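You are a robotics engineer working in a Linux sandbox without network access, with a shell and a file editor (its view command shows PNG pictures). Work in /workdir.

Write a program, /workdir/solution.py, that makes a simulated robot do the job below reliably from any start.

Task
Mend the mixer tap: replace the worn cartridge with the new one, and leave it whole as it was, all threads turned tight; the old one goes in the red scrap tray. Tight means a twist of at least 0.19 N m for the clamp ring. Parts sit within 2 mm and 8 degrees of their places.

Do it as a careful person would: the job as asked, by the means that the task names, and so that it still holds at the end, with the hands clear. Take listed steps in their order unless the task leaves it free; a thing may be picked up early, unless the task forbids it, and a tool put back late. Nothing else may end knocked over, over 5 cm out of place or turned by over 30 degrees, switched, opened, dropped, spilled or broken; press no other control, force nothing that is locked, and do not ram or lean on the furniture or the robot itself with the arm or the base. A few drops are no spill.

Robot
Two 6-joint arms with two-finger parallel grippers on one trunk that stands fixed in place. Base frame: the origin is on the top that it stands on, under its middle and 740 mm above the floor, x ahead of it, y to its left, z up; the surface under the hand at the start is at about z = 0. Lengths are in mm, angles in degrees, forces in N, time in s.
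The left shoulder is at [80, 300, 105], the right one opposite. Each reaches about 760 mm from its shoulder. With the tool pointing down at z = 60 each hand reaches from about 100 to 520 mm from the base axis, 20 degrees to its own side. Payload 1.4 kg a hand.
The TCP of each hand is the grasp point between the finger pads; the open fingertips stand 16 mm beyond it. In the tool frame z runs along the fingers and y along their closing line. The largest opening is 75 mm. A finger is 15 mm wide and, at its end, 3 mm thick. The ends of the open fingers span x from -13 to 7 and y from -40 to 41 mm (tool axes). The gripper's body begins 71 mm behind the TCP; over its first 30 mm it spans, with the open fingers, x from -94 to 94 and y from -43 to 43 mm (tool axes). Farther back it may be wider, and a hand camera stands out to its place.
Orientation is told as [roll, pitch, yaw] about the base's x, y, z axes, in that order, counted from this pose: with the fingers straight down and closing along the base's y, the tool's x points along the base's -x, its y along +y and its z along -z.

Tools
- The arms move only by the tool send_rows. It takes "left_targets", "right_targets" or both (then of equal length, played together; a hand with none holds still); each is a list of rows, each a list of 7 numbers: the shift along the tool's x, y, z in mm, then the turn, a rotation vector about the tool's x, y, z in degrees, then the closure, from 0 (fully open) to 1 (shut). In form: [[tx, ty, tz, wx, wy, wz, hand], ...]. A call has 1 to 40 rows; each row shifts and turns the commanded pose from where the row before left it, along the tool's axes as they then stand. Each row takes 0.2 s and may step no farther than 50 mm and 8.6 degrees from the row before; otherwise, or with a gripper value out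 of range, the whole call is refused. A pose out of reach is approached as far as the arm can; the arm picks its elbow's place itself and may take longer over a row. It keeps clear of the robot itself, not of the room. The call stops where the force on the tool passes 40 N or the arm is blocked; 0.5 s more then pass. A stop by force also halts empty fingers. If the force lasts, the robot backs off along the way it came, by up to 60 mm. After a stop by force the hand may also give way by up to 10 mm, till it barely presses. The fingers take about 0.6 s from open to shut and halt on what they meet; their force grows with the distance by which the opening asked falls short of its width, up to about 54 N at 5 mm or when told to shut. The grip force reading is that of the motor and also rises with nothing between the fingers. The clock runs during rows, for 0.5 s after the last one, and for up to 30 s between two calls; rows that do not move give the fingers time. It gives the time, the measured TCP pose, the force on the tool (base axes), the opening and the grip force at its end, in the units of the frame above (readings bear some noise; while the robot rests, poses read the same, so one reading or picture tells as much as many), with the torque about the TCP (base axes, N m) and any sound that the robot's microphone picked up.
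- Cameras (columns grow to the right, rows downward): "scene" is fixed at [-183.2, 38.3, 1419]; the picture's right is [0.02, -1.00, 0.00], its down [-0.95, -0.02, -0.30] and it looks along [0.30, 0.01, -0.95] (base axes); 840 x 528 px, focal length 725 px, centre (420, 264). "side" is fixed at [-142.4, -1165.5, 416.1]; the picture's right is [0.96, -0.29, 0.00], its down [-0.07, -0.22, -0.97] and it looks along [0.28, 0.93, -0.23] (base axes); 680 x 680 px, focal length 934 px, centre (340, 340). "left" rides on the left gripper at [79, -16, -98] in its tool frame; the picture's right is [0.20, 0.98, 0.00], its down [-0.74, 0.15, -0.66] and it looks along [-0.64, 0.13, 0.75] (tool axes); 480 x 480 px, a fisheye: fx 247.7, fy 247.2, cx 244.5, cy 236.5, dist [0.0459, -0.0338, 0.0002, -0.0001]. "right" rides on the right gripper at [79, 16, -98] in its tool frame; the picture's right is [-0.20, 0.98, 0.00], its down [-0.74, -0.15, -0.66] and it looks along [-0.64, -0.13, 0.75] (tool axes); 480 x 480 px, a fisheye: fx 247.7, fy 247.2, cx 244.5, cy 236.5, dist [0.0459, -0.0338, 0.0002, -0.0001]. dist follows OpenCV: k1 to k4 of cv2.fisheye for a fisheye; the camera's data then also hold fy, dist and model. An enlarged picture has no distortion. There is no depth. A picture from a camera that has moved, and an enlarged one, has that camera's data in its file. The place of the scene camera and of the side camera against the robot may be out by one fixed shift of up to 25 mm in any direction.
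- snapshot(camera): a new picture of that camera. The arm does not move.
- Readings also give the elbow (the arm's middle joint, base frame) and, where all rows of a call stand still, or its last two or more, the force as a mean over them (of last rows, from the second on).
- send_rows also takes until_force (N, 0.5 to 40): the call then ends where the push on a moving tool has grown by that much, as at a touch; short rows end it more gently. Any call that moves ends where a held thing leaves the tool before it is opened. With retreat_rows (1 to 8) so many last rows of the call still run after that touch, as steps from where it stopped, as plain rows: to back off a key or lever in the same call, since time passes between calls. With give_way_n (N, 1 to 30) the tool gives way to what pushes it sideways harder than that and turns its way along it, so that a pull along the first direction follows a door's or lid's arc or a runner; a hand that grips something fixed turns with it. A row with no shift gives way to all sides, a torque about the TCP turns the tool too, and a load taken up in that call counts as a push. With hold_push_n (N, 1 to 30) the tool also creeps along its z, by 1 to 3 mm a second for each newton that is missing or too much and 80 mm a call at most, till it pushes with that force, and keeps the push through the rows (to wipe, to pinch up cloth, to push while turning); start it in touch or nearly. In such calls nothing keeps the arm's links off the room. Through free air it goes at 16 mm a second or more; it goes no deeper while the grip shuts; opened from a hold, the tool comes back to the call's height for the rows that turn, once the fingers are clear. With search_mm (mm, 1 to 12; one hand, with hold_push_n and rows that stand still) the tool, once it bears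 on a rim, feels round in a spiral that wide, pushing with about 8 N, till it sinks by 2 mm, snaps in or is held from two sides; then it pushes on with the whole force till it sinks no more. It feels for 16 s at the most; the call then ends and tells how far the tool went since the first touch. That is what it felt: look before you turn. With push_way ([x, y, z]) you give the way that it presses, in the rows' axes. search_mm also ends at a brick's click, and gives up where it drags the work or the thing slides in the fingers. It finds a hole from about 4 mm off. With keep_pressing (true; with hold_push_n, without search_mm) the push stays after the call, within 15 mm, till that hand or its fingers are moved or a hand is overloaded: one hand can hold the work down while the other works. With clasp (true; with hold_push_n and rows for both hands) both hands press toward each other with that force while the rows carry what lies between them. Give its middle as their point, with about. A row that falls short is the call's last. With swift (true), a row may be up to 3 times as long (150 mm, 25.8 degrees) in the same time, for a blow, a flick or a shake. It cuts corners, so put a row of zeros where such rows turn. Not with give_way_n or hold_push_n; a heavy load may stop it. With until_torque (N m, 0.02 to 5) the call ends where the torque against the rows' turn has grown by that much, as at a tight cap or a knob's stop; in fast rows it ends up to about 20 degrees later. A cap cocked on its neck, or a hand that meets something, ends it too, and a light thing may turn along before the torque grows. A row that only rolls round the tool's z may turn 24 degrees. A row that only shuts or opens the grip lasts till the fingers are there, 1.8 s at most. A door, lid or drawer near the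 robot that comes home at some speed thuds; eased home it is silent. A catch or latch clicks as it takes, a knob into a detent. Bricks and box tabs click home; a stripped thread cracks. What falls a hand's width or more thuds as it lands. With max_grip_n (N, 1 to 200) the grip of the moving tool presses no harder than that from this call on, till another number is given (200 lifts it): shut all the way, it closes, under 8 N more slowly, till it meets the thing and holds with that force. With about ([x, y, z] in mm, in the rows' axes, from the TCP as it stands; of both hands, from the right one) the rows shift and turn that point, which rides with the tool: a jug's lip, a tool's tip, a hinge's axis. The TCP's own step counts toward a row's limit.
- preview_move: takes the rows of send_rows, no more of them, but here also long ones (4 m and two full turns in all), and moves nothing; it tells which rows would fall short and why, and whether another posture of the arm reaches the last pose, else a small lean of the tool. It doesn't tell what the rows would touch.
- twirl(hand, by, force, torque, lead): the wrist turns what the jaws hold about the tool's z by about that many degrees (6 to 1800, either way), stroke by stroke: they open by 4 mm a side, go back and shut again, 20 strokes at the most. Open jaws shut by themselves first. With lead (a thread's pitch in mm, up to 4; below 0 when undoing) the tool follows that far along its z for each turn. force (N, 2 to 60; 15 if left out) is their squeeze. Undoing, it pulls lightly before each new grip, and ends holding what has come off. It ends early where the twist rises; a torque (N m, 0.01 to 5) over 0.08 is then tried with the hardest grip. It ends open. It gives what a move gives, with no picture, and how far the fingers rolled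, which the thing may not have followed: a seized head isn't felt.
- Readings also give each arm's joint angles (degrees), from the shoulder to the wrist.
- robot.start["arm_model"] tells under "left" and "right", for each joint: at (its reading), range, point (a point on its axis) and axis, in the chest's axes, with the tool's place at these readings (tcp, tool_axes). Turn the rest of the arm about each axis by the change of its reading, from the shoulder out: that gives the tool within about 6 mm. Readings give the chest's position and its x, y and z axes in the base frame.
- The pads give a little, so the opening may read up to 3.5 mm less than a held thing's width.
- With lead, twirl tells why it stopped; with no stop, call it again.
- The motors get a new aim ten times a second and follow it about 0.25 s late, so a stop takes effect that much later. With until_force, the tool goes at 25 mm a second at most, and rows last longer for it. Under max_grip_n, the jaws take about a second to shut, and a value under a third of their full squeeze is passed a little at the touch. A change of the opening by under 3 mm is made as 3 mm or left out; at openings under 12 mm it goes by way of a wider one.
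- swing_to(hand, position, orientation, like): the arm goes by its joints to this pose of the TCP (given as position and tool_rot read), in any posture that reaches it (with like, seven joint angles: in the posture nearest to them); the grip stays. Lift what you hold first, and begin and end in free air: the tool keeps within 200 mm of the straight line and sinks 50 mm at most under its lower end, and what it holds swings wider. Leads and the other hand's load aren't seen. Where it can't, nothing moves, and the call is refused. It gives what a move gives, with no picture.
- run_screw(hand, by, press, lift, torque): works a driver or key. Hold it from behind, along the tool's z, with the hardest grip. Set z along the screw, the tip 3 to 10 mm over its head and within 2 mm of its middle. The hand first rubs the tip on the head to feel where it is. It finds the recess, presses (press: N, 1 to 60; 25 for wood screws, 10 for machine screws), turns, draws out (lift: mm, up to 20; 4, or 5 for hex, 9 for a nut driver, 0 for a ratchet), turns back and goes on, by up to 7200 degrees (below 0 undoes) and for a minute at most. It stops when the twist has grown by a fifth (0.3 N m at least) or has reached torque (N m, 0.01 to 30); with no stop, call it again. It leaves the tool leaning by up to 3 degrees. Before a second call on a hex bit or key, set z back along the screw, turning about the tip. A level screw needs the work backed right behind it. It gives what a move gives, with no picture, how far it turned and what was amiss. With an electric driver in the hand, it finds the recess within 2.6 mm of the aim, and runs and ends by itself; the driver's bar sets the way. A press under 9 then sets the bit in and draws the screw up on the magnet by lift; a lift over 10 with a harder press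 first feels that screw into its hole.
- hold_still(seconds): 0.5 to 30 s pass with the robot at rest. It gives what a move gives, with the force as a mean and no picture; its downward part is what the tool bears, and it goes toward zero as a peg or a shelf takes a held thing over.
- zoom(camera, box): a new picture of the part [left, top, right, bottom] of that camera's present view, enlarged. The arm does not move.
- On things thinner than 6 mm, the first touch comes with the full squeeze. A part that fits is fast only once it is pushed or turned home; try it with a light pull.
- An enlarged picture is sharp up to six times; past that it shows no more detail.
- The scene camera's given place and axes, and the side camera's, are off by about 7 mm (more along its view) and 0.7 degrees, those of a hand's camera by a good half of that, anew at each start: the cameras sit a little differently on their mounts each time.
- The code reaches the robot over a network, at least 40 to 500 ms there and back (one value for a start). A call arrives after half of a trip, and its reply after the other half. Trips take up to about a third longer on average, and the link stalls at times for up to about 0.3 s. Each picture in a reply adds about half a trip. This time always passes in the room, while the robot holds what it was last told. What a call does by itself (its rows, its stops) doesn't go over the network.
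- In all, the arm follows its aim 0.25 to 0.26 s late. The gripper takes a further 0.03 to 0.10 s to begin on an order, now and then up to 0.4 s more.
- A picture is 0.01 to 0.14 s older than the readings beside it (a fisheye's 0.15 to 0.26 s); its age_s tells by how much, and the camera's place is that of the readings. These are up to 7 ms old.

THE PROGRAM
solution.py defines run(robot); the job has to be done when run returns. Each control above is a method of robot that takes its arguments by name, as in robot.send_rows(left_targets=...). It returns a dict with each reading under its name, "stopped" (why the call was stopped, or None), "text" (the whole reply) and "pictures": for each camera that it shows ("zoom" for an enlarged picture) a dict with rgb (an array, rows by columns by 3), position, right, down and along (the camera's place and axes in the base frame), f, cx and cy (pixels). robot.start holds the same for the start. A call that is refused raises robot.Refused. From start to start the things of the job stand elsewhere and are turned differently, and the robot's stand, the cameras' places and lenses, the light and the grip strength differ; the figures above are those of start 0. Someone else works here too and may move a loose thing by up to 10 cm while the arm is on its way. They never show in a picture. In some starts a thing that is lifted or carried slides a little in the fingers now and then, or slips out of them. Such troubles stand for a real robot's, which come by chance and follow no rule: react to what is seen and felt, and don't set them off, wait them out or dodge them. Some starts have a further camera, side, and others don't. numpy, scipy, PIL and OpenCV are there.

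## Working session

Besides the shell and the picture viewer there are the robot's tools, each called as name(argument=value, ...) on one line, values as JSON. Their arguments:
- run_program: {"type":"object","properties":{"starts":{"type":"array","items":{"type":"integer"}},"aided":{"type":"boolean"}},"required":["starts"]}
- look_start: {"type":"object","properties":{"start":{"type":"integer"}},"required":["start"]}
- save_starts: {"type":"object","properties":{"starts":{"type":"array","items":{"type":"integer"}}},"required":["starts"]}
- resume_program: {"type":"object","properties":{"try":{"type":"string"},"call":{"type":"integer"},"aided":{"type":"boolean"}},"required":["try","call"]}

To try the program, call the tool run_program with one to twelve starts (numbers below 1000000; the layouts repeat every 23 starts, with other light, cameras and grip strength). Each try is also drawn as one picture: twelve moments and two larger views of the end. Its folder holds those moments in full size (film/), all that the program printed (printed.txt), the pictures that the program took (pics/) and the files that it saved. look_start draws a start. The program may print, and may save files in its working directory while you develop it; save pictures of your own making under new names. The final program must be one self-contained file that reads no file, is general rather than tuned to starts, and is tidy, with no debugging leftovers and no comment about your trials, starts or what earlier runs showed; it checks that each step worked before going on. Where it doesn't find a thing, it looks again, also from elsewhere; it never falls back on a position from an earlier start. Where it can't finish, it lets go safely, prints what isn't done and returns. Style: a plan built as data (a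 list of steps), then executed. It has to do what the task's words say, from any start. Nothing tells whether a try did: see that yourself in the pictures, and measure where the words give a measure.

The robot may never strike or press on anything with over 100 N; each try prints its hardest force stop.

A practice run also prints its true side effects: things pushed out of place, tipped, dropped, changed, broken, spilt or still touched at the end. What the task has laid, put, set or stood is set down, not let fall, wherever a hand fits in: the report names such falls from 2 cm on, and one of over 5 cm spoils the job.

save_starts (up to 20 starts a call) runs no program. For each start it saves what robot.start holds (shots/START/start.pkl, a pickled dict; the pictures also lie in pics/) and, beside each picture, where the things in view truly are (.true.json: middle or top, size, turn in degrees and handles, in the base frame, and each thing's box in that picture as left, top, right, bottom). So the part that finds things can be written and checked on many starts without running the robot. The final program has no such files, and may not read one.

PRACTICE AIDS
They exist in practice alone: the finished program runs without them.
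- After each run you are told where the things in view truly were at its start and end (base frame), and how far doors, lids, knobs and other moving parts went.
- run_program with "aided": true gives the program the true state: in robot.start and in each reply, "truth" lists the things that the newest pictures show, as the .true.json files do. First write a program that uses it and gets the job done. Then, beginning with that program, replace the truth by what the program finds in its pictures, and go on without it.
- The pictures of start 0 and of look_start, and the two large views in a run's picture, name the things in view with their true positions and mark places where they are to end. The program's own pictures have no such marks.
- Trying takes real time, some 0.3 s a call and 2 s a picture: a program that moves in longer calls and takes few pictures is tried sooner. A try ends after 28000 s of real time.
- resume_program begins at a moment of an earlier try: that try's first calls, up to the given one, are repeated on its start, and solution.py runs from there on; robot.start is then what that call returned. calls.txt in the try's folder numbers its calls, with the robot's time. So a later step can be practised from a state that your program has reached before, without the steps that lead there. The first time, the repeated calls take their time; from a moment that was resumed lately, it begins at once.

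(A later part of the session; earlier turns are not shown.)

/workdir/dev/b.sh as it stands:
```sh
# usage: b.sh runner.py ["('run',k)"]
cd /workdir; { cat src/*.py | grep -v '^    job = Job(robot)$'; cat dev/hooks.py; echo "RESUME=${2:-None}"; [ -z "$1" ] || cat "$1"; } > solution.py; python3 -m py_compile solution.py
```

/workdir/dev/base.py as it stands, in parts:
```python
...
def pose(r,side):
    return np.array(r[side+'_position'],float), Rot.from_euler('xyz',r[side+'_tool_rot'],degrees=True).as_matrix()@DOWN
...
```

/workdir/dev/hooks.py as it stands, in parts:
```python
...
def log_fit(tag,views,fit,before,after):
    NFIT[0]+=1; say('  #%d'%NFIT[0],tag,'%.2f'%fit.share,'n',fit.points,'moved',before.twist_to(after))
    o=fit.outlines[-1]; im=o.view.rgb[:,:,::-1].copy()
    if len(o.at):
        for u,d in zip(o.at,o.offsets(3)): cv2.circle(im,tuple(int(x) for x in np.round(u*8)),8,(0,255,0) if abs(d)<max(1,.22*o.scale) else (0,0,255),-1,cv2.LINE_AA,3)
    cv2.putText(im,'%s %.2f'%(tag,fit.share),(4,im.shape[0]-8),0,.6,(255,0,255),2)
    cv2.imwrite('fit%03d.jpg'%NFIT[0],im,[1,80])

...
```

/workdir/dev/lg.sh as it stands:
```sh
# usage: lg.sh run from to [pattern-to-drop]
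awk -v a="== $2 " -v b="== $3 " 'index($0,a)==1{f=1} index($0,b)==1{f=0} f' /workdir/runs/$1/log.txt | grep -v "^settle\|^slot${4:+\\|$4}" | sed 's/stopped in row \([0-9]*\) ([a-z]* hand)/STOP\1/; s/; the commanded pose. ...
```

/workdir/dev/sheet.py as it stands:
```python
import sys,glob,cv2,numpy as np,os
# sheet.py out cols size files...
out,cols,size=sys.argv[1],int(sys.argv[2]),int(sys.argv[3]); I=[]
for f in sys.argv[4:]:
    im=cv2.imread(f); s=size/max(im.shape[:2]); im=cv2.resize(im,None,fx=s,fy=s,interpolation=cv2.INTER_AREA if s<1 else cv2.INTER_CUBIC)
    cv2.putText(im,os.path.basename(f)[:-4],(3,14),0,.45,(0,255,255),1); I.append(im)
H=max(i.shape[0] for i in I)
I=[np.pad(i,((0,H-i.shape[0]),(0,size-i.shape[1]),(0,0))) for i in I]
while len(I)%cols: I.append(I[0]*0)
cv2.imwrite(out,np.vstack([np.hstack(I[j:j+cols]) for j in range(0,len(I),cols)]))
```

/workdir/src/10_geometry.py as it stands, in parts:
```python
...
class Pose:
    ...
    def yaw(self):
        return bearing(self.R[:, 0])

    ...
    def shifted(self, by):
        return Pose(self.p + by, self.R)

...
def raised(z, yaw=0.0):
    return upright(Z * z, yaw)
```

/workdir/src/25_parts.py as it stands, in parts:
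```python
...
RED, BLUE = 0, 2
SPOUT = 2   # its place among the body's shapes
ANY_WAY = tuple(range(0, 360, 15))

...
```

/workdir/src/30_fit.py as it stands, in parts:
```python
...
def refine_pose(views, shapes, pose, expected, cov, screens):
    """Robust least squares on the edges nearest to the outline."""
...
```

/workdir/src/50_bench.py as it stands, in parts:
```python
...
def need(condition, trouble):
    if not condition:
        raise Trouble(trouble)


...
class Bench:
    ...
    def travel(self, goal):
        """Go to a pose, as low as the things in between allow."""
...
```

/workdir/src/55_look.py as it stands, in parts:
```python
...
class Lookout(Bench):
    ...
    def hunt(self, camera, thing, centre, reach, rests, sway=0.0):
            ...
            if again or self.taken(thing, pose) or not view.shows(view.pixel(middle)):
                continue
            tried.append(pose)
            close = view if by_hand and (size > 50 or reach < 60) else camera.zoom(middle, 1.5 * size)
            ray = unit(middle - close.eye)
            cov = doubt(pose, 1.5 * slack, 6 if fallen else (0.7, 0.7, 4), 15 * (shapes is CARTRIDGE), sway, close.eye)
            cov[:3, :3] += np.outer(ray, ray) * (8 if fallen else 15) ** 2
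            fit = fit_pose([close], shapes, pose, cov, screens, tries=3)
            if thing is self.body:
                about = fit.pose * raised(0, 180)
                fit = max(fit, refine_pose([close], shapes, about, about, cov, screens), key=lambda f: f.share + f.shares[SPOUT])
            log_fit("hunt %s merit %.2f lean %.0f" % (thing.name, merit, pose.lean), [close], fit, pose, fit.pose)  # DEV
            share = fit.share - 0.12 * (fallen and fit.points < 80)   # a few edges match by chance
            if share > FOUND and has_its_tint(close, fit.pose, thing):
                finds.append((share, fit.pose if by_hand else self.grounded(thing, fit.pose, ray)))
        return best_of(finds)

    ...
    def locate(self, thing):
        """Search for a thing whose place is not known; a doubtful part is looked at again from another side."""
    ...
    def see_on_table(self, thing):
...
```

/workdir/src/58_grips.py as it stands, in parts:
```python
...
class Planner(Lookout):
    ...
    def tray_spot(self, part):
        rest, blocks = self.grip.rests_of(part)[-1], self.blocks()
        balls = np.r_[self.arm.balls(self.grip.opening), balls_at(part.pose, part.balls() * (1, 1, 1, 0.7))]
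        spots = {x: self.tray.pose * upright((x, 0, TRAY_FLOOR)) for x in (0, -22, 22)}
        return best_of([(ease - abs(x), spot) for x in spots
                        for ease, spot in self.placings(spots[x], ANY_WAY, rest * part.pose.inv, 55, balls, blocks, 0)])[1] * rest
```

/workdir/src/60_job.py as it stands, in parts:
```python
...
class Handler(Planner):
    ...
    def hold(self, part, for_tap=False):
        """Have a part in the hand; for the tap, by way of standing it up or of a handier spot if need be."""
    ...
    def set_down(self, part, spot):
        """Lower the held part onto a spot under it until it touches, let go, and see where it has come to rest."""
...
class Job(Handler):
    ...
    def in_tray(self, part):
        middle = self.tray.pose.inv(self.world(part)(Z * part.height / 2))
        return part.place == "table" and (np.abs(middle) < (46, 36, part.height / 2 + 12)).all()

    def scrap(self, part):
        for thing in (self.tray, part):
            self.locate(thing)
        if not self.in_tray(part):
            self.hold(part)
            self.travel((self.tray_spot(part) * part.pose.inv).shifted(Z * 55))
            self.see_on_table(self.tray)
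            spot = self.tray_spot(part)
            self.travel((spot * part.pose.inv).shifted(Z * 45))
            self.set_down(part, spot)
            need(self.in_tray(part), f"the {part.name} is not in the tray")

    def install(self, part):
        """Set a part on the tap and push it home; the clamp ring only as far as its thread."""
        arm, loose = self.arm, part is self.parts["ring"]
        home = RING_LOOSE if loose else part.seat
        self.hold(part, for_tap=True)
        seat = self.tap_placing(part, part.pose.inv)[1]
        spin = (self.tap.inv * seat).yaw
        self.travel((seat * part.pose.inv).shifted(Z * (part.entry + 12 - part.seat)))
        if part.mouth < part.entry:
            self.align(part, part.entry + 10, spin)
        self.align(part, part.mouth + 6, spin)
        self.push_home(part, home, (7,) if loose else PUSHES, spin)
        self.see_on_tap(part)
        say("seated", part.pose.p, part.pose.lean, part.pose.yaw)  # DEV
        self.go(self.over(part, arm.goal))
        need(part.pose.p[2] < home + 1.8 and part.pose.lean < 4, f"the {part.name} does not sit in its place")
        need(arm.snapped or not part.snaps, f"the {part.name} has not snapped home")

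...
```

```bash
cd /workdir && sh dev/lg.sh 037_start67 12 99 'settle\|hunt lever\|^trouble\|travel\|gripped\|lifted' | cut -c1-160 | uniq | head -70
```

```text
== 12 put the lever on call 526 real 1603 cpu 126
grip lever ease 13.9 tilt 20 off -4
 #163 lever on table 0.90 n 426 moved [0.4 -0.8 0.2 -0.2 0.2 0. ]
 #164 lever on table 0.88 n 427 moved [-0.6 0.1 -0.2 -0.1 0.2 0.2]
 TRUE 539 tap lever [199. 3. 41. -29. 2.]
 #165 lever in hand 0.72 n 229 moved [-0. -0.4 0.3 -0.3 0.5 0. ]
 TRUE 542 tap lever [201. 4. 35. -25. 1.]
 #166 lever in hand 0.76 n 226 moved [-0.1 -0.2 0.1 -0.2 0. -0.1]
 call 544 send_rows STOP8: the force on the tool changed by as much as was asked
down 2.5 [212.2 29.3 29.5] F [0. -0.4 -0.7] T [-0.03, 0.01, -0.04] w 28.9 59.9 STOP8: the force on the tool changed by as much as was asked
 TRUE 548 tap lever [201. 8. 23. -25. 0.]
 #167 lever on table 0.87 n 434 moved [0.2 1.1 -0.1 -0.5 0.6 0.2]
grip lever ease 14.0 tilt 20 off 0
 #168 lever on table 0.88 n 429 moved [-0.6 -0.4 -0.3 -0.1 0.1 0. ]
 #169 lever on table 0.87 n 426 moved [-0.3 0.4 -0.2 0.2 -0. 0.3]
 TRUE 563 tap lever [199. 4. 43. -23. 1.]
 #170 lever in hand 0.77 n 229 moved [0. -0.6 0.2 -0.6 0.1 0.8]
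 TRUE 566 tap lever [200. 2. 37. -24. 1.]
 #171 lever in hand 0.79 n 225 moved [-0.1 -0.2 0.1 0. -0. -0. ]
 call 568 send_rows STOP8: the force on the tool changed by as much as was asked
down 2.6 [213.8 29.6 29.3] F [-0.1 -0.1 -0.3] T [-0.01, 0.05, -0.02] w 28.9 60.5 STOP8: the force on the tool changed by as much as was asked
 TRUE 572 tap lever [203. 8. 23. -24. 0.]
 #172 lever on table 0.93 n 433 moved [-0. 1.1 -0.1 -0.7 0.7 0.4]
grip lever ease 14.0 tilt 20 off 1
 #173 lever on table 0.90 n 426 moved [-0.3 -0.4 -0.1 -0.3 0.3 -0. ]
 #174 lever on table 0.86 n 428 moved [-0.1 -0. -0.2 0.1 0.1 -0.2]
 TRUE 587 tap lever [201. 4. 42. -23. 1.]
 #175 lever in hand 0.78 n 231 moved [0. -0.5 0.1 -0.1 0. 0.3]
 TRUE 590 tap lever [201. 4. 36. -24. 1.]
 #176 lever in hand 0.78 n 229 moved [-0. -0. 0. 0. -0. -0.]
 call 592 send_rows STOP8: the force on the tool changed by as much as was asked
down 2.7 [213.7 30.7 30.7] F [-0.1 0. 0.3] T [-0.01, -0.01, 0.02] w 28.9 60.1 STOP8: the force on the tool changed by as much as was asked
 TRUE 596 tap lever [203. 9. 23. -25. 0.]
 #177 lever on table 0.90 n 430 moved [-0.5 1.1 0.2 -0.7 0.5 0.3]
grip lever ease 14.0 tilt 20 off 0
 #178 lever on table 0.90 n 429 moved [-0.1 -0. -0.4 -0.2 0.1 -0.1]
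 #179 lever on table 0.87 n 424 moved [0.2 -0.5 -0.5 0.1 -0. -0.2]
 TRUE 610 tap lever [201. 6. 42. -24. 2.]
 #180 lever in hand 0.75 n 227 moved [0.2 -0.1 0.1 -0.1 0.3 0.8]
 TRUE 613 tap lever [200. 3. 36. -24. 1.]
 #181 lever in hand 0.76 n 227 moved [-0.1 -0.1 0. -0. 0. -0. ]
 call 615 send_rows STOP9: the force on the tool changed by as much as was asked
down 2.7 [214. 31.4 29.7] F [-0.1 -1.1 0.5] T [0.04, 0.0, 0.03] w 28.9 59.7 STOP9: the force on the tool changed by as much as was asked
 TRUE 619 tap lever [203. 10. 23. -24. 0.]
 #182 lever on table 0.91 n 431 moved [-0.5 1. -0.2 -0.9 0.6 0.4]
grip lever ease 12.3 tilt 28 off 10
 #183 lever on table 0.86 n 432 moved [0.4 -0.6 0.1 -0.4 0.1 -0.1]
 #184 lever on table 0.79 n 432 moved [-0.4 1. -1.2 0.6 -0.2 -0.2]
 TRUE 635 tap lever [200. 4. 40. -25. 2.]
 #185 lever in hand 0.77 n 229 moved [-0.5 -2.1 1. -0.8 0.4 -0. ]
 TRUE 638 tap lever [196. 5. 35. -35. 1.]
 #186 lever in hand 0.77 n 216 moved [0.9 1.6 -0.5 0.7 -0.3 0.2]
 call 640 send_rows STOP8: the force on the tool changed by as much as was asked
down 2.1 [212. 29.8 29.3] F [-0.4 -0.5 0. ] T [-0.03, 0.01, 0.04] w 28.8 60.3 STOP8: the force on the tool changed by as much as was asked
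 TRUE 644 tap lever [197. 9. 23. -35. 0.]
 #187 lever on table 0.83 n 430 moved [1.5 0.3 0.1 -0.3 0.2 -0.2]
grip lever ease 14.0 tilt 20 off -0
 #188 lever on table 0.89 n 426 moved [-0.8 -0.7 -0.1 -0.1 0.2 -0.9]
 #189 lever on table 0.81 n 438 moved [0.1 0.2 -0.3 -0.2 0.1 -0. ]
 TRUE 660 tap lever [195. 5. 43. -37. 1.]
 #190 lever in hand 0.77 n 230 moved [0.4 0.1 0.2 0.7 -0.3 -0.6]
 TRUE 663 tap lever [187. -5. 37. -51. 1.]
 #191 lever in hand 0.80 n 230 moved [-0.2 -0.1 0.1 -0. 0.1 0.1]
 call 665 send_rows STOP9: the force on the tool changed by as much as was asked
down 1.7 [211.6 14.5 29. ] F [-0.3 -0.5 -0.8] T [0.0, -0.03, -0.03] w 28.8 60.3 STOP9: the force on the tool changed by as much as was asked
 TRUE 669 tap lever [192. -1. 23. -51. 0.]
 #192 lever on table 0.85 n 424 moved [-1.1 0.8 0.6 -0.2 0.3 0.1]
grip lever ease 12.1 tilt 28 off -16
 #193 lever on table 0.83 n 428 moved [0.5 -0.3 -0.3 -0.2 0.1 -0.8]
 #194 lever on table 0.84 n 431 moved [-0.2 0.6 -0.5 0.1 -0.1 -0.2]
```

```bash
cd /workdir && sh dev/lg.sh 037_start67 0 3 'settle\|TRUE' | cut -c1-170 | head -40; python3 dev/sheet.py v/a.jpg 4 420 runs/037_start67/fit00[1-8].jpg
```

```text
== 0 find the tap call 0 real 0 cpu 1
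 #1 hunt tap merit 0.76 lean 0 0.93 n 742 moved [-1.9 2.2 2.9 0.3 -0.1 1.1]
located tap table [283. -113.1 83. ] yaw -167 lean 0
== 1 calibrate the arm at the tap call 2 real 109 cpu 22
travel [283. -113.1 223. ] 15 level 0 spare 4
 #2 fingers 0.88 n 162 moved [-5.4 -1.4 0.2 0.2 -0.1 0.2]
 #3 hunt tap merit 0.69 lean 0 0.65 n 361 moved [-1.2 0.3 4.1 1.5 1.1 -173.6]
 #4 tap 0.69 n 1269 moved [-0.7 -0.3 0.8 0.1 0. 0. ]
offsets [-0. -0.1 0.1 1.3 0. -0. ] [5.6 0.2 -3.6] [297. -115.1 8. ] 0.08918157001869531
travel [297. -115.1 203. ] 11 level 0 spare 4
 #5 tap 0.71 n 1241 moved [-2.5 -1.3 0.2 0.6 0.3 -0.2]
offsets [-0. -0.3 -0.1 1.7 1.9 4. ] [6.7 2.2 -4.8] [298.4 -117. 8. ] 0.36834700714533847
travel [298.4 -117. 203. ] 18 level 0 spare 4
 #6 tap 0.69 n 1254 moved [-0.1 -0.5 0.3 0. 0.1 0.1]
offsets [-0. -0.2 -0.1 1.6 1.8 3.8] [6.1 2.2 -4.7] [298.3 -116.6 8. ] 0.6611606134389376
travel [298.3 -116.6 203. ] 16 level 0 spare 3
 #7 tap 0.70 n 1262 moved [1.1 -1. -0.2 -0.3 -0.3 -0.4]
offsets [-0. -0.1 -0. 1.5 2.1 4.7] [5.7 2.3 -4. ] [298.7 -116.6 8. ] 1.1955097156472902
== 2 find the board, the tray and the new cartridge call 18 real 164 cpu 30
travel [297.2 -116.4 310. ] 6 level 0 spare 16
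travel [86.1 -598.9 310. ] 25 level 0 spare 113
 #8 hunt tap merit 0.85 lean 0 0.93 n 742 moved [0.3 2.3 3. -0.1 -0.6 178.9]
 #9 hunt board merit 0.84 lean 0 0.95 n 216 moved [-0.3 2.5 9.3 0.7 -0.1 0.2]
located board table [321.3 -145.8 4. ] yaw 0 lean 0
 #10 hunt scrap tray merit 0.61 lean 0 0.67 n 226 moved [4. -1.3 -2.5 -0.3 -0.3 2.1]
located scrap tray table [365.6 -325.2 22. ] yaw 90 lean 0
 #11 hunt new cartridge merit 0.50 lean 0 0.00 n 0 moved [0. 0. 0. 0. 0. 0.]
 #12 hunt new cartridge merit 0.42 lean 0 0.00 n 0 moved [0. 0. 0. 0. 0. 0.]
 #13 hunt new cartridge merit 0.50 lean 0 0.00 n 0 moved [0. 0. 0. 0. 0. 0.]
 #14 hunt new cartridge merit 0.42 lean 0 0.00 n 0 moved [0. 0. 0. 0. 0. 0.]
 #15 hunt new cartridge merit 0.49 lean 0 0.00 n 0 moved [0. 0. 0. 0. 0. 0.]
 #16 hunt new cartridge merit 0.40 lean 0 0.17 n 634 moved [1.4 -2.1 -9.5 -0.4 0.4 -10.1]
 #17 hunt new cartridge merit 0.43 lean 0 0.39 n 217 moved [-0. 0.5 2.6 0.1 -0.7 -0.9]
 #18 hunt new cartridge merit 0.81 lean 0 0.90 n 626 moved [0.3 -0.2 -0.6 0.3 -0. -14.3]
located new cartridge table [264.8 -299.9 38. ] yaw -14 lean 0
```

View /workdir/v/a.jpg

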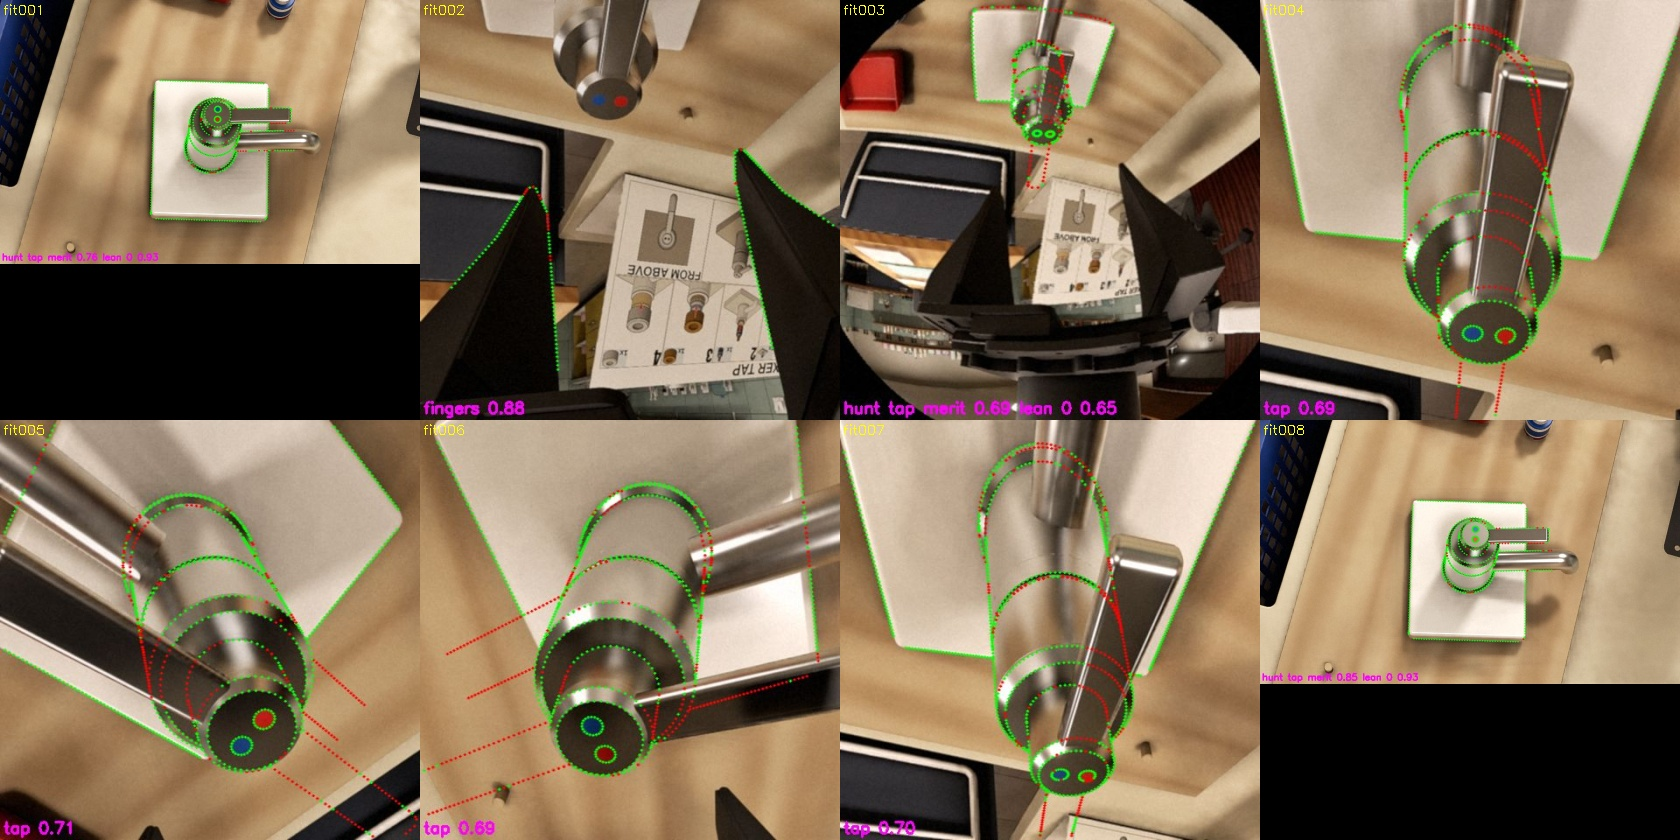

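```bash
cd /workdir && python3 - <<'E'
p='src/55_look.py'; s=open(p).read()
old=s[s.index("            if thing is self.body:\n                about"):s.index('            log_fit("hunt %s')]
new='''            if thing is self.body:   # its plate looks the same from both sides, so keep the way it was known to face
                about, facing = fit.pose * raised(0, 180), thing.pose.R[:, 0] if thing.pose else np.zeros(3)
                fit = max(fit, refine_pose([close], shapes, about, about, cov, screens),
                          key=lambda f: f.share + f.pose.R[:, 0] @ facing)
'''
s=s.replace(old,new); open(p,'w').write(s)
p='src/25_parts.py'; s=open(p).read()
s=s.replace("SPOUT = 2   # its place among the body's shapes\n",""); open(p,'w').write(s)
p='src/60_job.py'; s=open(p).read()
old=s[s.index("    def scrap(self, part):"):s.index("    def install(self, part):")]
new='''    def scrap(self, part):
        """Set a part down in the tray; one that has fallen in is set down anew, if it can be gripped."""
        for thing in (self.tray, part):
            self.locate(thing)
        if self.in_tray(part) and self.tries > 2:
            return
        self.hold(part)
        self.travel((self.tray_spot(part) * part.pose.inv).shifted(Z * 55))
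        self.see_on_table(self.tray)
        spot = self.tray_spot(part)
        self.travel((spot * part.pose.inv).shifted(Z * 45))
        self.set_down(part, spot)
        need(self.in_tray(part), f"the {part.name} is not in the tray")

'''
s=s.replace(old,new); open(p,'w').write(s)
E
grep -n "SPOUT\b" src/*.py; cat > dev/twists.py <<'E'
import glob,re,os,sys
for lg in sorted(glob.glob('/workdir/runs/%s*/log.txt'%sys.argv[1])):
    t=open(lg).read(); 
    if '== 10' not in t: continue
    sec=t[t.index('== 10'):].split('== 11')[0]
    tw=[float(m) for m in re.findall(r'twist yaw.*T \[\S+, \S+, (\S+)\]',sec)]
    un=t[t.index('== 5'):].split('== 6')[0].count('undone')
    ring=re.findall(r'TRUE \d+ clamp ring \[(.*)\]',t)[-1].split()
    print(os.path.basename(os.path.dirname(lg)),'undo',un,'do',sec.count('done up'),'n',len(tw),tw[-6:],'ringz',ring[2],'seated',[x[0].split()[2] for x in re.findall(r'seated \[ *(.*?)\] (\S+)',t)])
E
python3 dev/twists.py '03[237]'
```

```text
032_start0 undo 9 do 10 n 7 [0.28, 0.29, 0.37, 0.35, 0.34, 0.62] ringz 113. seated ['77.8', '96.3', '88.5', '122.6']
032_start1 undo 9 do 10 n 8 [0.33, 0.25, 0.32, 0.34, 0.34, 0.63] ringz 113. seated ['77.9', '96.4', '88.6', '123.1']
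032_start20 undo 9 do 10 n 6 [0.18, 0.29, 0.34, 0.35, 0.38, 0.67] ringz 113. seated ['78.3', '96.6', '88.5', '122.6']
032_start6 undo 9 do 10 n 6 [0.22, 0.3, 0.35, 0.36, 0.48, 0.77] ringz 113. seated ['78.2', '96.4', '88.5', '122.5']
032_start7 undo 9 do 10 n 6 [0.19, 0.28, 0.34, 0.34, 0.34, 0.73] ringz 113. seated ['78.3', '96.4', '88.4', '122.8']
033_start31 undo 9 do 10 n 7 [0.32, 0.34, 0.38, 0.38, 0.54, 0.63] ringz 113. seated ['78.2', '96.4', '88.4', '122.5']
033_start32 undo 9 do 10 n 7 [0.28, 0.37, 0.36, 0.35, 0.45, 0.71] ringz 113. seated ['78.', '96.3', '88.4', '122.6']
033_start33 undo 9 do 10 n 6 [0.19, 0.29, 0.31, 0.38, 0.35, 0.64] ringz 113. seated ['78.1', '96.4', '88.5', '122.5']
033_start35 undo 9 do 10 n 6 [0.19, 0.31, 0.33, 0.35, 0.36, 0.63] ringz 113. seated ['78.', '96.3', '88.4', '122.7']
033_start38 undo 9 do 10 n 8 [0.31, 0.34, 0.35, 0.38, 0.55, 0.87] ringz 113. seated ['78.3', '96.4', '88.6', '122.5']
033_start4 undo 9 do 10 n 10 [0.34, 0.38, 0.53, 0.32, 0.57, 0.85] ringz 113. seated ['77.8', '96.3', '88.4']
033_start40 undo 9 do 10 n 5 [0.28, 0.37, 0.36, 0.35, 0.68] ringz 113. seated ['77.9', '96.4', '88.5', '122.7']
033_start41 undo 9 do 10 n 7 [0.28, 0.36, 0.38, 0.41, 0.54, 0.7] ringz 113. seated ['78.2', '96.5', '88.6', '122.6']
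037_start46 undo 9 do 10 n 9 [0.31, 0.37, 0.36, 0.21, 0.58, 0.77] ringz 113. seated ['77.9', '96.3', '88.4', '122.3']
037_start48 undo 9 do 10 n 9 [0.35, 0.53, 0.59, 0.53, 0.39, 0.81] ringz 113. seated ['78.1', '96.3', '88.3', '122.5']
037_start49 undo 9 do 10 n 6 [0.27, 0.26, 0.39, 0.39, 0.4, 0.66] ringz 113. seated ['78.1', '96.4', '88.4', '122.6']
037_start51 undo 9 do 10 n 6 [0.16, 0.26, 0.4, 0.32, 0.4, 0.65] ringz 113. seated ['78.', '96.3', '88.4', '122.6']
037_start57 undo 9 do 10 n 7 [0.31, 0.33, 0.39, 0.35, 0.47, 0.67] ringz 113. seated ['77.8', '96.3', '88.4', '122.6']
037_start59 undo 9 do 10 n 7 [0.32, 0.31, 0.35, 0.36, 0.41, 0.8] ringz 113. seated ['78.2', '96.4', '88.5', '122.6']
037_start62 undo 9 do 10 n 8 [0.37, 0.32, 0.55, 0.52, 0.32, 0.65] ringz 113. seated ['78.', '96.4', '88.4', '122.5']
037_start65 undo 9 do 10 n 7 [0.3, 0.31, 0.35, 0.37, 0.37, 0.66] ringz 113. seated ['78.3', '96.4', '88.5', '122.6']
037_start67 undo 9 do 10 n 8 [0.32, 0.36, 0.38, 0.47, 0.31, 0.62] ringz 113. seated ['78.', '96.3', '88.4']
037_start68 undo 9 do 10 n 7 [0.29, 0.31, 0.34, 0.35, 0.59, 0.78] ringz 113. seated ['78.', '96.3', '88.5', '122.6']
```

```bash
cd /workdir
sh dev/b.sh ""
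```

```text
(no output)
```

run_program(starts=[70,73,75,76,83,89,90,97,103,108,111,115], aided=true)

```text
start 70: the program ran to its end; ended at 922 s after 544 calls; force stops 0; side effects: none; picture: runs/038_start70/film.png
truly, at the start (base frame, mm): mixer tap body middle [288.0, -99.0, 58.0], turned -113.0 degrees; new cartridge middle [250.0, -369.0, 38.0], turned 150.0 degrees; dome cover middle [313.0, -110.0, 113.0], turned -113.0 degrees; tap lever middle [288.0, -99.0, 146.0], turned -113.0 degrees; scrap top [332.0, -273.0, 12.0], turned 170.0 degrees; red scrap tray middle [332.0, -273.0, 22.0], turned 170.0 degrees; mixer tap board middle [337.0, -162.0, 12.0], turned -90.0 degrees; mixer tap leaflet middle [613.0, 204.0, 133.0], turned -92.0 degrees; green t-shirt middle [361.0, -652.0, 32.0], its own corners (two of the hem, then the upper outer ends) [[365.0, -731.0, 1.0], [357.0, -659.0, 1.0], [459.0, -603.0, 1.0], [284.0, -707.0, 1.0]], the middle of its top edge [383.0, -568.0, 5.0], 20% lying open
truly, at the end (base frame, mm): mixer tap body middle [289.0, -100.0, 58.0], turned -113.0 degrees; new cartridge middle [314.0, -110.0, 116.0], turned -113.0 degrees; dome cover middle [314.0, -110.0, 113.0], turned -110.0 degrees; tap lever middle [289.0, -99.0, 146.0], turned -113.0 degrees; worn cartridge middle [339.0, -276.0, 42.0], turned -175.0 degrees; scrap top [336.0, -273.0, 12.0], turned 171.0 degrees; mixer tap leaflet middle [613.0, 204.0, 133.0], turned -92.0 degrees; green t-shirt middle [361.0, -652.0, 32.0], its own corners (two of the hem, then the upper outer ends) [[365.0, -731.0, 1.0], [357.0, -659.0, 1.0], [459.0, -603.0, 1.0], [284.0, -707.0, 1.0]], the middle of its top edge [383.0, -568.0, 5.0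], 20% lying open
truly, parts that move: fold-out airer turns from 0 (shut) to 90 (open) degrees: 0 at the start, 0 to 0 on the way, 0 at the end
The tap is mended and the worn cartridge is in the scrap tray.

start 73: the program ran to its end; ended at 1052 s after 529 calls; force stops 0; side effects: none; picture: runs/038_start73/film.png
truly, at the start (base frame, mm): mixer tap body middle [293.0, -97.0, 58.0], turned -95.0 degrees; new cartridge middle [155.0, -119.0, 30.0], turned -138.0 degrees; dome cover middle [320.0, -100.0, 113.0], turned -95.0 degrees; tap lever middle [293.0, -97.0, 146.0], turned -95.0 degrees; scrap top [322.0, -288.0, 12.0], turned 48.0 degrees; red scrap tray middle [322.0, -288.0, 22.0], turned 48.0 degrees; mixer tap board middle [338.0, -143.0, 12.0], turned -90.0 degrees; mixer tap leaflet middle [624.0, 261.0, 133.0], turned -92.0 degrees; green t-shirt middle [361.0, -602.0, 32.0], its own corners (two of the hem, then the upper outer ends) [[365.0, -681.0, 1.0], [357.0, -609.0, 1.0], [459.0, -553.0, 1.0], [284.0, -657.0, 1.0]], the middle of its top edge [383.0, -518.0, 5.0], 20% lying open
truly, at the end (base frame, mm): mixer tap body middle [295.0, -97.0, 58.0], turned -95.0 degrees; new cartridge middle [322.0, -99.0, 116.0], turned -95.0 degrees; dome cover middle [322.0, -99.0, 113.0], turned -95.0 degrees; tap lever middle [295.0, -96.0, 146.0], turned -95.0 degrees; worn cartridge middle [333.0, -289.0, 42.0], turned -87.0 degrees; scrap top [327.0, -288.0, 12.0], turned 48.0 degrees; mixer tap leaflet middle [624.0, 261.0, 133.0], turned -92.0 degrees; green t-shirt middle [361.0, -602.0, 32.0], its own corners (two of the hem, then the upper outer ends) [[365.0, -681.0, 1.0], [357.0, -609.0, 1.0], [459.0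, -553.0, 1.0], [284.0, -657.0, 1.0]], the middle of its top edge [383.0, -518.0, 5.0], 20% lying open
The tap is mended and the worn cartridge is in the scrap tray.

start 75: the program ran to its end; ended at 985 s after 541 calls; force stops 0; side effects: none; picture: runs/038_start75/film.png
truly, at the start (base frame, mm): mixer tap body middle [277.0, -82.0, 58.0], turned -92.0 degrees; new cartridge middle [283.0, -274.0, 38.0], turned 109.0 degrees; dome cover middle [305.0, -83.0, 113.0], turned -92.0 degrees; tap lever middle [277.0, -82.0, 146.0], turned -92.0 degrees; scrap top [368.0, -332.0, 12.0], turned -89.0 degrees; red scrap tray middle [368.0, -332.0, 22.0], turned -89.0 degrees; mixer tap board middle [324.0, -137.0, 12.0], turned -89.0 degrees; mixer tap leaflet middle [626.0, 265.0, 133.0], turned -89.0 degrees; green t-shirt middle [361.0, -602.0, 32.0], its own corners (two of the hem, then the upper outer ends) [[365.0, -681.0, 1.0], [357.0, -609.0, 1.0], [459.0, -553.0, 1.0], [284.0, -657.0, 1.0]], the middle of its top edge [383.0, -518.0, 5.0], 20% lying open
truly, at the end (base frame, mm): mixer tap body middle [280.0, -81.0, 58.0], turned -92.0 degrees; new cartridge middle [307.0, -82.0, 116.0], turned 89.0 degrees; dome cover middle [307.0, -82.0, 113.0], turned -92.0 degrees; tap lever middle [280.0, -81.0, 146.0], turned -92.0 degrees; worn cartridge middle [376.0, -334.0, 42.0], turned -104.0 degrees; scrap top [372.0, -332.0, 12.0], turned -89.0 degrees; mixer tap leaflet middle [626.0, 265.0, 133.0], turned -89.0 degrees; green t-shirt middle [361.0, -602.0, 32.0], its own corners (two of the hem, then the upper outer ends) [[365.0, -681.0, 1.0], [357.0, -609.0, 1.0], [459.0, -553.0, 1.0], [284.0, -657.0, 1.0]], the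 middle of its top edge [383.0, -518.0, 5.0], 20% lying open
truly, parts that move: fold-out airer turns from 0 (shut) to 90 (open) degrees: 0 at the start, 0 to 0 on the way, 0 at the end
The tap is mended and the worn cartridge is in the scrap tray.

start 76: the program ran to its end; ended at 966 s after 522 calls; force stops 0; side effects: none; picture: runs/038_start76/film.png
truly, at the start (base frame, mm): mixer tap body middle [322.0, -148.0, 58.0], turned -92.0 degrees; new cartridge middle [249.0, -277.0, 38.0], turned 145.0 degrees; dome cover middle [350.0, -149.0, 113.0], turned -92.0 degrees; tap lever middle [322.0, -148.0, 146.0], turned -92.0 degrees; scrap top [349.0, -368.0, 12.0], turned -87.0 degrees; red scrap tray middle [349.0, -368.0, 22.0], turned -87.0 degrees; mixer tap board middle [298.0, -175.0, 12.0], turned -87.0 degrees; mixer tap leaflet middle [634.0, 157.0, 133.0], turned -89.0 degrees; green t-shirt middle [361.0, -702.0, 32.0], its own corners (two of the hem, then the upper outer ends) [[365.0, -781.0, 1.0], [357.0, -709.0, 1.0], [459.0, -653.0, 1.0], [284.0, -757.0, 1.0]], the middle of its top edge [383.0, -618.0, 5.0], 20% lying open
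truly, at the end (base frame, mm): mixer tap body middle [323.0, -148.0, 58.0], turned -92.0 degrees; new cartridge middle [351.0, -149.0, 116.0], turned 88.0 degrees; dome cover middle [351.0, -149.0, 113.0], turned -93.0 degrees; tap lever middle [323.0, -147.0, 146.0], turned -93.0 degrees; worn cartridge middle [354.0, -372.0, 42.0], turned -102.0 degrees; scrap top [351.0, -368.0, 12.0], turned -87.0 degrees; mixer tap leaflet middle [634.0, 157.0, 133.0], turned -89.0 degrees; green t-shirt middle [361.0, -702.0, 32.0], its own corners (two of the hem, then the upper outer ends) [[365.0, -781.0, 1.0], [357.0, -709.0, 1.0], [459.0, -653.0, 1.0], [284.0, -757.0, 1.0]], the middle of its top edge [383.0, -618.0, 5.0], 20% lying open
The tap is mended and the worn cartridge is in the scrap tray.

start 83: the program ran to its end; ended at 1442 s after 667 calls; force stops 0; side effects: none; picture: runs/038_start83/film.png
truly, at the start (base frame, mm): mixer tap body middle [280.0, -112.0, 58.0], turned -121.0 degrees; new cartridge middle [377.0, -257.0, 38.0], turned -74.0 degrees; dome cover middle [303.0, -126.0, 113.0], turned -121.0 degrees; tap lever middle [280.0, -112.0, 146.0], turned -121.0 degrees; scrap top [261.0, -417.0, 12.0], turned 14.0 degrees; mixer tap board middle [333.0, -196.0, 12.0], turned -89.0 degrees; red scrap tray middle [261.0, -417.0, 22.0], turned 14.0 degrees; mixer tap leaflet middle [636.0, 165.0, 133.0], turned -90.0 degrees; green t-shirt middle [361.0, -702.0, 32.0], its own corners (two of the hem, then the upper outer ends) [[365.0, -781.0, 1.0], [357.0, -709.0, 1.0], [459.0, -653.0, 1.0], [284.0, -757.0, 1.0]], the middle of its top edge [383.0, -618.0, 5.0], 20% lying open
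truly, at the end (base frame, mm): mixer tap body middle [283.0, -117.0, 58.0], turned -118.0 degrees; new cartridge middle [307.0, -130.0, 116.0], turned -118.0 degrees; dome cover middle [307.0, -130.0, 113.0], turned -117.0 degrees; tap lever middle [283.0, -117.0, 146.0], turned -118.0 degrees; worn cartridge middle [271.0, -424.0, 42.0], turned 149.0 degrees; scrap top [267.0, -420.0, 12.0], turned 14.0 degrees; mixer tap leaflet middle [636.0, 165.0, 133.0], turned -90.0 degrees; red scrap tray middle [267.0, -420.0, 22.0], turned 14.0 degrees; green t-shirt middle [361.0, -702.0, 32.0], its own corners (two of the hem, then the upper outer ends) [[365.0, -781.0, 1.0], [357.0, -709.0, 1.0], [459.0, -653.0, 1.0], [284.0, -757.0, 1.0]], the middle of its top edge [383.0, -618.0, 5.0], 20% lying open
truly, parts that move: fold-out airer turns from 0 (shut) to 90 (open) degrees: 0 at the start, 0 to 0 on the way, 0 at the end
TROUBLE 6_0 stopped in row 9 (right hand): the held thing left the tool;
TROUBLE 9_0 stopped in row 8 (right hand): the held thing left the tool;
TROUBLE 12_0 the lever is not where it was
The tap is mended and the worn cartridge is in the scrap tray.

start 89: the program ran to its end; ended at 1020 s after 545 calls; force stops 0; side effects: none; picture: runs/038_start89/film.png
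truly, at the start (base frame, mm): mixer tap body middle [245.0, -172.0, 58.0], turned -114.0 degrees; new cartridge middle [178.0, -388.0, 38.0], turned -162.0 degrees; dome cover middle [270.0, -183.0, 113.0], turned -114.0 degrees; tap lever middle [245.0, -172.0, 146.0], turned -114.0 degrees; scrap top [331.0, -406.0, 12.0], turned -98.0 degrees; mixer tap board middle [320.0, -207.0, 12.0], turned -98.0 degrees; red scrap tray middle [331.0, -406.0, 22.0], turned -98.0 degrees; mixer tap leaflet middle [635.0, 155.0, 133.0], turned -90.0 degrees; green t-shirt middle [361.0, -702.0, 32.0], its own corners (two of the hem, then the upper outer ends) [[365.0, -781.0, 1.0], [357.0, -709.0, 1.0], [459.0, -653.0, 1.0], [284.0, -757.0, 1.0]], the middle of its top edge [383.0, -618.0, 5.0], 20% lying open
truly, at the end (base frame, mm): mixer tap body middle [247.0, -173.0, 58.0], turned -114.0 degrees; new cartridge middle [272.0, -184.0, 116.0], turned -113.0 degrees; dome cover middle [272.0, -184.0, 113.0], turned -113.0 degrees; tap lever middle [247.0, -173.0, 146.0], turned -114.0 degrees; worn cartridge middle [342.0, -412.0, 42.0], turned 156.0 degrees; scrap top [336.0, -408.0, 12.0], turned -99.0 degrees; mixer tap leaflet middle [635.0, 155.0, 133.0], turned -90.0 degrees; green t-shirt middle [361.0, -702.0, 32.0], its own corners (two of the hem, then the upper outer ends) [[365.0, -781.0, 1.0], [357.0, -709.0, 1.0], [459.0, -653.0, 1.0], [284.0, -757.0, 1.0]], the middle of its top edge [383.0, -618.0, 5.0], 20% lying open; red scrap tray middle [336.0, -408.0, 22.0], turned -99.0 degrees
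truly, parts that move: fold-out airer turns from 0 (shut) to 90 (open) degrees: 0 at the start, 0 to 0 on the way, 0 at the end
The tap is mended and the worn cartridge is in the scrap tray.

start 90: the program ran to its end; ended at 991 s after 545 calls; force stops 0; side effects: none; picture: runs/038_start90/film.png
truly, at the start (base frame, mm): mixer tap body middle [269.0, -124.0, 58.0], turned -76.0 degrees; new cartridge middle [265.0, -301.0, 38.0], turned -18.0 degrees; dome cover middle [296.0, -117.0, 113.0], turned -76.0 degrees; tap lever middle [269.0, -124.0, 146.0], turned -76.0 degrees; scrap top [362.0, -341.0, 12.0], turned -89.0 degrees; red scrap tray middle [362.0, -341.0, 22.0], turned -89.0 degrees; mixer tap board middle [319.0, -147.0, 12.0], turned -89.0 degrees; mixer tap leaflet middle [656.0, 213.0, 133.0], turned -94.0 degrees; green t-shirt middle [361.0, -652.0, 32.0], its own corners (two of the hem, then the upper outer ends) [[365.0, -731.0, 1.0], [357.0, -659.0, 1.0], [459.0, -603.0, 1.0], [284.0, -707.0, 1.0]], the middle of its top edge [383.0, -568.0, 5.0], 20% lying open
truly, at the end (base frame, mm): mixer tap body middle [271.0, -124.0, 58.0], turned -76.0 degrees; new cartridge middle [298.0, -117.0, 116.0], turned -76.0 degrees; dome cover middle [298.0, -117.0, 113.0], turned -77.0 degrees; tap lever middle [271.0, -123.0, 146.0], turned -76.0 degrees; worn cartridge middle [369.0, -342.0, 42.0], turned -104.0 degrees; scrap top [366.0, -341.0, 12.0], turned -89.0 degrees; mixer tap leaflet middle [656.0, 213.0, 133.0], turned -94.0 degrees; green t-shirt middle [361.0, -652.0, 32.0], its own corners (two of the hem, then the upper outer ends) [[365.0, -731.0, 1.0], [357.0, -659.0, 1.0], [459.0, -603.0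, 1.0], [284.0, -707.0, 1.0]], the middle of its top edge [383.0, -568.0, 5.0], 20% lying open
TROUBLE 12_0 the lever is not where it was
The tap is mended and the worn cartridge is in the scrap tray.

start 97: the program ran to its end; ended at 1094 s after 569 calls; force stops 0; side effects: none; picture: runs/038_start97/film.png
truly, at the start (base frame, mm): mixer tap body middle [334.0, 290.0, 58.0], turned -85.0 degrees; new cartridge middle [183.0, 144.0, 38.0], turned -45.0 degrees; dome cover middle [361.0, 292.0, 113.0], turned -85.0 degrees; tap lever middle [334.0, 290.0, 146.0], turned -85.0 degrees; scrap top [226.0, 26.0, 12.0], turned -144.0 degrees; green t-shirt middle [361.0, -302.0, 32.0], its own corners (two of the hem, then the upper outer ends) [[365.0, -381.0, 1.0], [357.0, -309.0, 1.0], [459.0, -253.0, 1.0], [284.0, -357.0, 1.0]], the middle of its top edge [383.0, -218.0, 5.0], 20% lying open; mixer tap board middle [302.0, 220.0, 12.0], turned -92.0 degrees; red scrap tray middle [226.0, 26.0, 22.0], turned -144.0 degrees; mixer tap leaflet middle [638.0, 563.0, 133.0], turned -86.0 degrees; packing board middle [310.0, 270.0, -296.0], turned 90.0 degrees
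truly, at the end (base frame, mm): mixer tap body middle [337.0, 292.0, 58.0], turned -87.0 degrees; dome cover middle [364.0, 293.0, 113.0], turned -101.0 degrees; tap lever middle [337.0, 292.0, 146.0], turned -87.0 degrees; worn cartridge middle [231.0, 19.0, 42.0], turned -144.0 degrees; scrap top [227.0, 24.0, 12.0], turned -144.0 degrees; green t-shirt middle [361.0, -302.0, 32.0], its own corners (two of the hem, then the upper outer ends) [[365.0, -381.0, 1.0], [357.0, -309.0, 1.0], [459.0, -253.0, 1.0], [284.0, -357.0, 1.0]], the middle of its top edge [383.0, -218.0, 5.0], 20% lying open; red scrap tray middle [227.0, 24.0, 22.0], turned -144.0 degrees
truly, parts that move: fold-out airer turns from 0 (shut) to 90 (open) degrees: 0 at the start, 0 to 0 on the way, 0 at the end
TROUBLE 12_0 the lever is not where it was
The tap is mended and the worn cartridge is in the scrap tray.

start 103: the program ran to its end; ended at 960 s after 550 calls; force stops 0; side effects: none; picture: runs/038_start103/film.png
truly, at the start (base frame, mm): mixer tap body middle [326.0, -168.0, 58.0], turned -35.0 degrees; new cartridge middle [454.0, -422.0, 38.0], turned 30.0 degrees; dome cover middle [342.0, -146.0, 113.0], turned -35.0 degrees; tap lever middle [326.0, -168.0, 146.0], turned -35.0 degrees; scrap top [482.0, -314.0, 12.0], turned -130.0 degrees; red scrap tray middle [482.0, -314.0, 22.0], turned -130.0 degrees; mixer tap leaflet middle [354.0, 371.0, 133.0], turned -48.0 degrees; mixer tap board middle [413.0, -180.0, 12.0], turned -46.0 degrees; green t-shirt middle [751.0, -453.0, 32.0], its own corners (two of the hem, then the upper outer ends) [[811.0, -506.0, 1.0], [754.0, -461.0, 1.0], [786.0, -349.0, 1.0], [736.0, -547.0, 1.0]],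 the middle of its top edge [708.0, -378.0, 5.0], 20% lying open
truly, at the end (base frame, mm): mixer tap body middle [327.0, -168.0, 58.0], turned -36.0 degrees; new cartridge middle [343.0, -145.0, 116.0], turned 144.0 degrees; dome cover middle [343.0, -145.0, 113.0], turned -35.0 degrees; tap lever middle [327.0, -167.0, 146.0], turned -36.0 degrees; worn cartridge middle [492.0, -317.0, 42.0], turned -81.0 degrees; scrap top [486.0, -314.0, 12.0], turned -130.0 degrees; mixer tap leaflet middle [354.0, 371.0, 133.0], turned -48.0 degrees
The tap is mended and the worn cartridge is in the scrap tray.

start 108: the program ran to its end; ended at 973 s after 546 calls; force stops 0; side effects: none; picture: runs/038_start108/film.png
truly, at the start (base frame, mm): mixer tap body middle [302.0, -81.0, 58.0], turned -21.0 degrees; new cartridge middle [435.0, -189.0, 38.0], turned -18.0 degrees; dome cover middle [312.0, -55.0, 113.0], turned -21.0 degrees; tap lever middle [302.0, -81.0, 146.0], turned -21.0 degrees; scrap top [299.0, -318.0, 10.0], turned 40.0 degrees; mixer tap leaflet middle [354.0, 364.0, 133.0], turned -46.0 degrees; red scrap tray middle [298.0, -319.0, 19.0], turned 40.0 degrees; mixer tap board middle [373.0, -138.0, 12.0], turned -48.0 degrees; water purifier board middle [311.0, -85.0, -168.0], turned -45.0 degrees; green t-shirt middle [751.0, -453.0, 32.0], its own corners (two of the hem, then the upper outer ends) [[811.0, -506.0, 1.0], [754.0, -461.0, 1.0], [786.0, -349.0, 1.0], [736.0, -547.0, 1.0]], the middle of its top edge [708.0, -378.0, 5.0], 20% lying open
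truly, at the end (base frame, mm): mixer tap body middle [305.0, -80.0, 58.0], turned -21.0 degrees; new cartridge middle [314.0, -55.0, 116.0], turned -20.0 degrees; dome cover middle [314.0, -55.0, 113.0], turned 9.0 degrees; tap lever middle [305.0, -81.0, 146.0], turned -20.0 degrees; worn cartridge middle [310.0, -323.0, 40.0], turned -96.0 degrees; scrap top [306.0, -319.0, 10.0], turned 38.0 degrees; mixer tap leaflet middle [354.0, 364.0, 133.0], turned -46.0 degrees; mixer tap board middle [374.0, -138.0, 12.0], turned -48.0 degrees
truly, parts that move: brown carton back top flap turns from 90 (shut) to 0 (open) degrees: 0 at the start, 0 to 0 on the way, 0 at the end
The tap is mended and the worn cartridge is in the scrap tray.

start 111: the program ran to its end; ended at 1194 s after 575 calls; force stops 0; side effects: none; picture: runs/038_start111/film.png
truly, at the start (base frame, mm): mixer tap body middle [324.0, -114.0, 58.0], turned -68.0 degrees; new cartridge middle [115.0, -155.0, 30.0], turned 33.0 degrees; dome cover middle [350.0, -104.0, 113.0], turned -68.0 degrees; tap lever middle [325.0, -114.0, 146.0], turned -68.0 degrees; scrap top [370.0, -315.0, 12.0], turned -90.0 degrees; red scrap tray middle [370.0, -315.0, 22.0], turned -90.0 degrees; mixer tap board middle [330.0, -120.0, 12.0], turned -90.0 degrees; mixer tap leaflet middle [625.0, 253.0, 133.0], turned -89.0 degrees; green t-shirt middle [361.0, -602.0, 32.0], its own corners (two of the hem, then the upper outer ends) [[365.0, -681.0, 1.0], [357.0, -609.0, 1.0], [459.0, -553.0, 1.0], [284.0, -657.0, 1.0]], the middle of its top edge [383.0, -518.0, 5.0], 20% lying open
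truly, at the end (base frame, mm): mixer tap body middle [326.0, -115.0, 58.0], turned -68.0 degrees; new cartridge middle [352.0, -104.0, 116.0], turned -67.0 degrees; dome cover middle [352.0, -104.0, 113.0], turned -64.0 degrees; tap lever middle [326.0, -115.0, 146.0], turned -67.0 degrees; worn cartridge middle [374.0, -315.0, 42.0], turned -90.0 degrees; scrap top [372.0, -315.0, 12.0], turned -90.0 degrees; mixer tap leaflet middle [625.0, 253.0, 133.0], turned -89.0 degrees; green t-shirt middle [361.0, -602.0, 32.0], its own corners (two of the hem, then the upper outer ends) [[365.0, -681.0, 1.0], [357.0, -609.0, 1.0], [459.0, -553.0, 1.0], [284.0, -657.0, 1.0]], the middle of its top edge [383.0, -518.0, 5.0], 20% lying open; mixer tap board middle [331.0, -120.0, 12.0], turned -90.0 degrees
The tap is mended and the worn cartridge is in the scrap tray.

start 115: the program ran to its end; ended at 1094 s after 583 calls; force stops 0; side effects: none; picture: runs/038_start115/film.png
truly, at the start (base frame, mm): mixer tap body middle [343.0, -104.0, 58.0], turned -99.0 degrees; new cartridge middle [141.0, -197.0, 30.0], turned 145.0 degrees; dome cover middle [370.0, -108.0, 113.0], turned -99.0 degrees; tap lever middle [343.0, -104.0, 146.0], turned -99.0 degrees; scrap top [331.0, -265.0, 12.0], turned 91.0 degrees; red scrap tray middle [331.0, -265.0, 22.0], turned 91.0 degrees; mixer tap board middle [330.0, -120.0, 12.0], turned -90.0 degrees; mixer tap leaflet middle [639.0, 257.0, 133.0], turned -90.0 degrees; green t-shirt middle [361.0, -602.0, 32.0], its own corners (two of the hem, then the upper outer ends) [[365.0, -681.0, 1.0], [357.0, -609.0, 1.0], [459.0, -553.0, 1.0], [284.0, -657.0, 1.0]], the middle of its top edge [383.0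, -518.0, 5.0], 20% lying open
truly, at the end (base frame, mm): mixer tap body middle [344.0, -104.0, 58.0], turned -99.0 degrees; new cartridge middle [371.0, -108.0, 116.0], turned -98.0 degrees; dome cover middle [371.0, -108.0, 113.0], turned -99.0 degrees; tap lever middle [344.0, -103.0, 146.0], turned -100.0 degrees; worn cartridge middle [337.0, -263.0, 42.0], turned -89.0 degrees; scrap top [333.0, -265.0, 12.0], turned 91.0 degrees; mixer tap leaflet middle [639.0, 257.0, 133.0], turned -90.0 degrees; green t-shirt middle [361.0, -602.0, 32.0], its own corners (two of the hem, then the upper outer ends) [[365.0, -681.0, 1.0], [357.0, -609.0, 1.0], [459.0, -553.0, 1.0], [284.0, -657.0, 1.0]], the middle of its top edge [383.0, -518.0, 5.0], 20% lying open; mixer tap board middle [330.0, -120.0, 12.0], turned -90.0 degrees
TROUBLE 9_0 stopped in row 10 (right hand): the held thing left the tool
The tap is mended and the worn cartridge is in the scrap tray.
```

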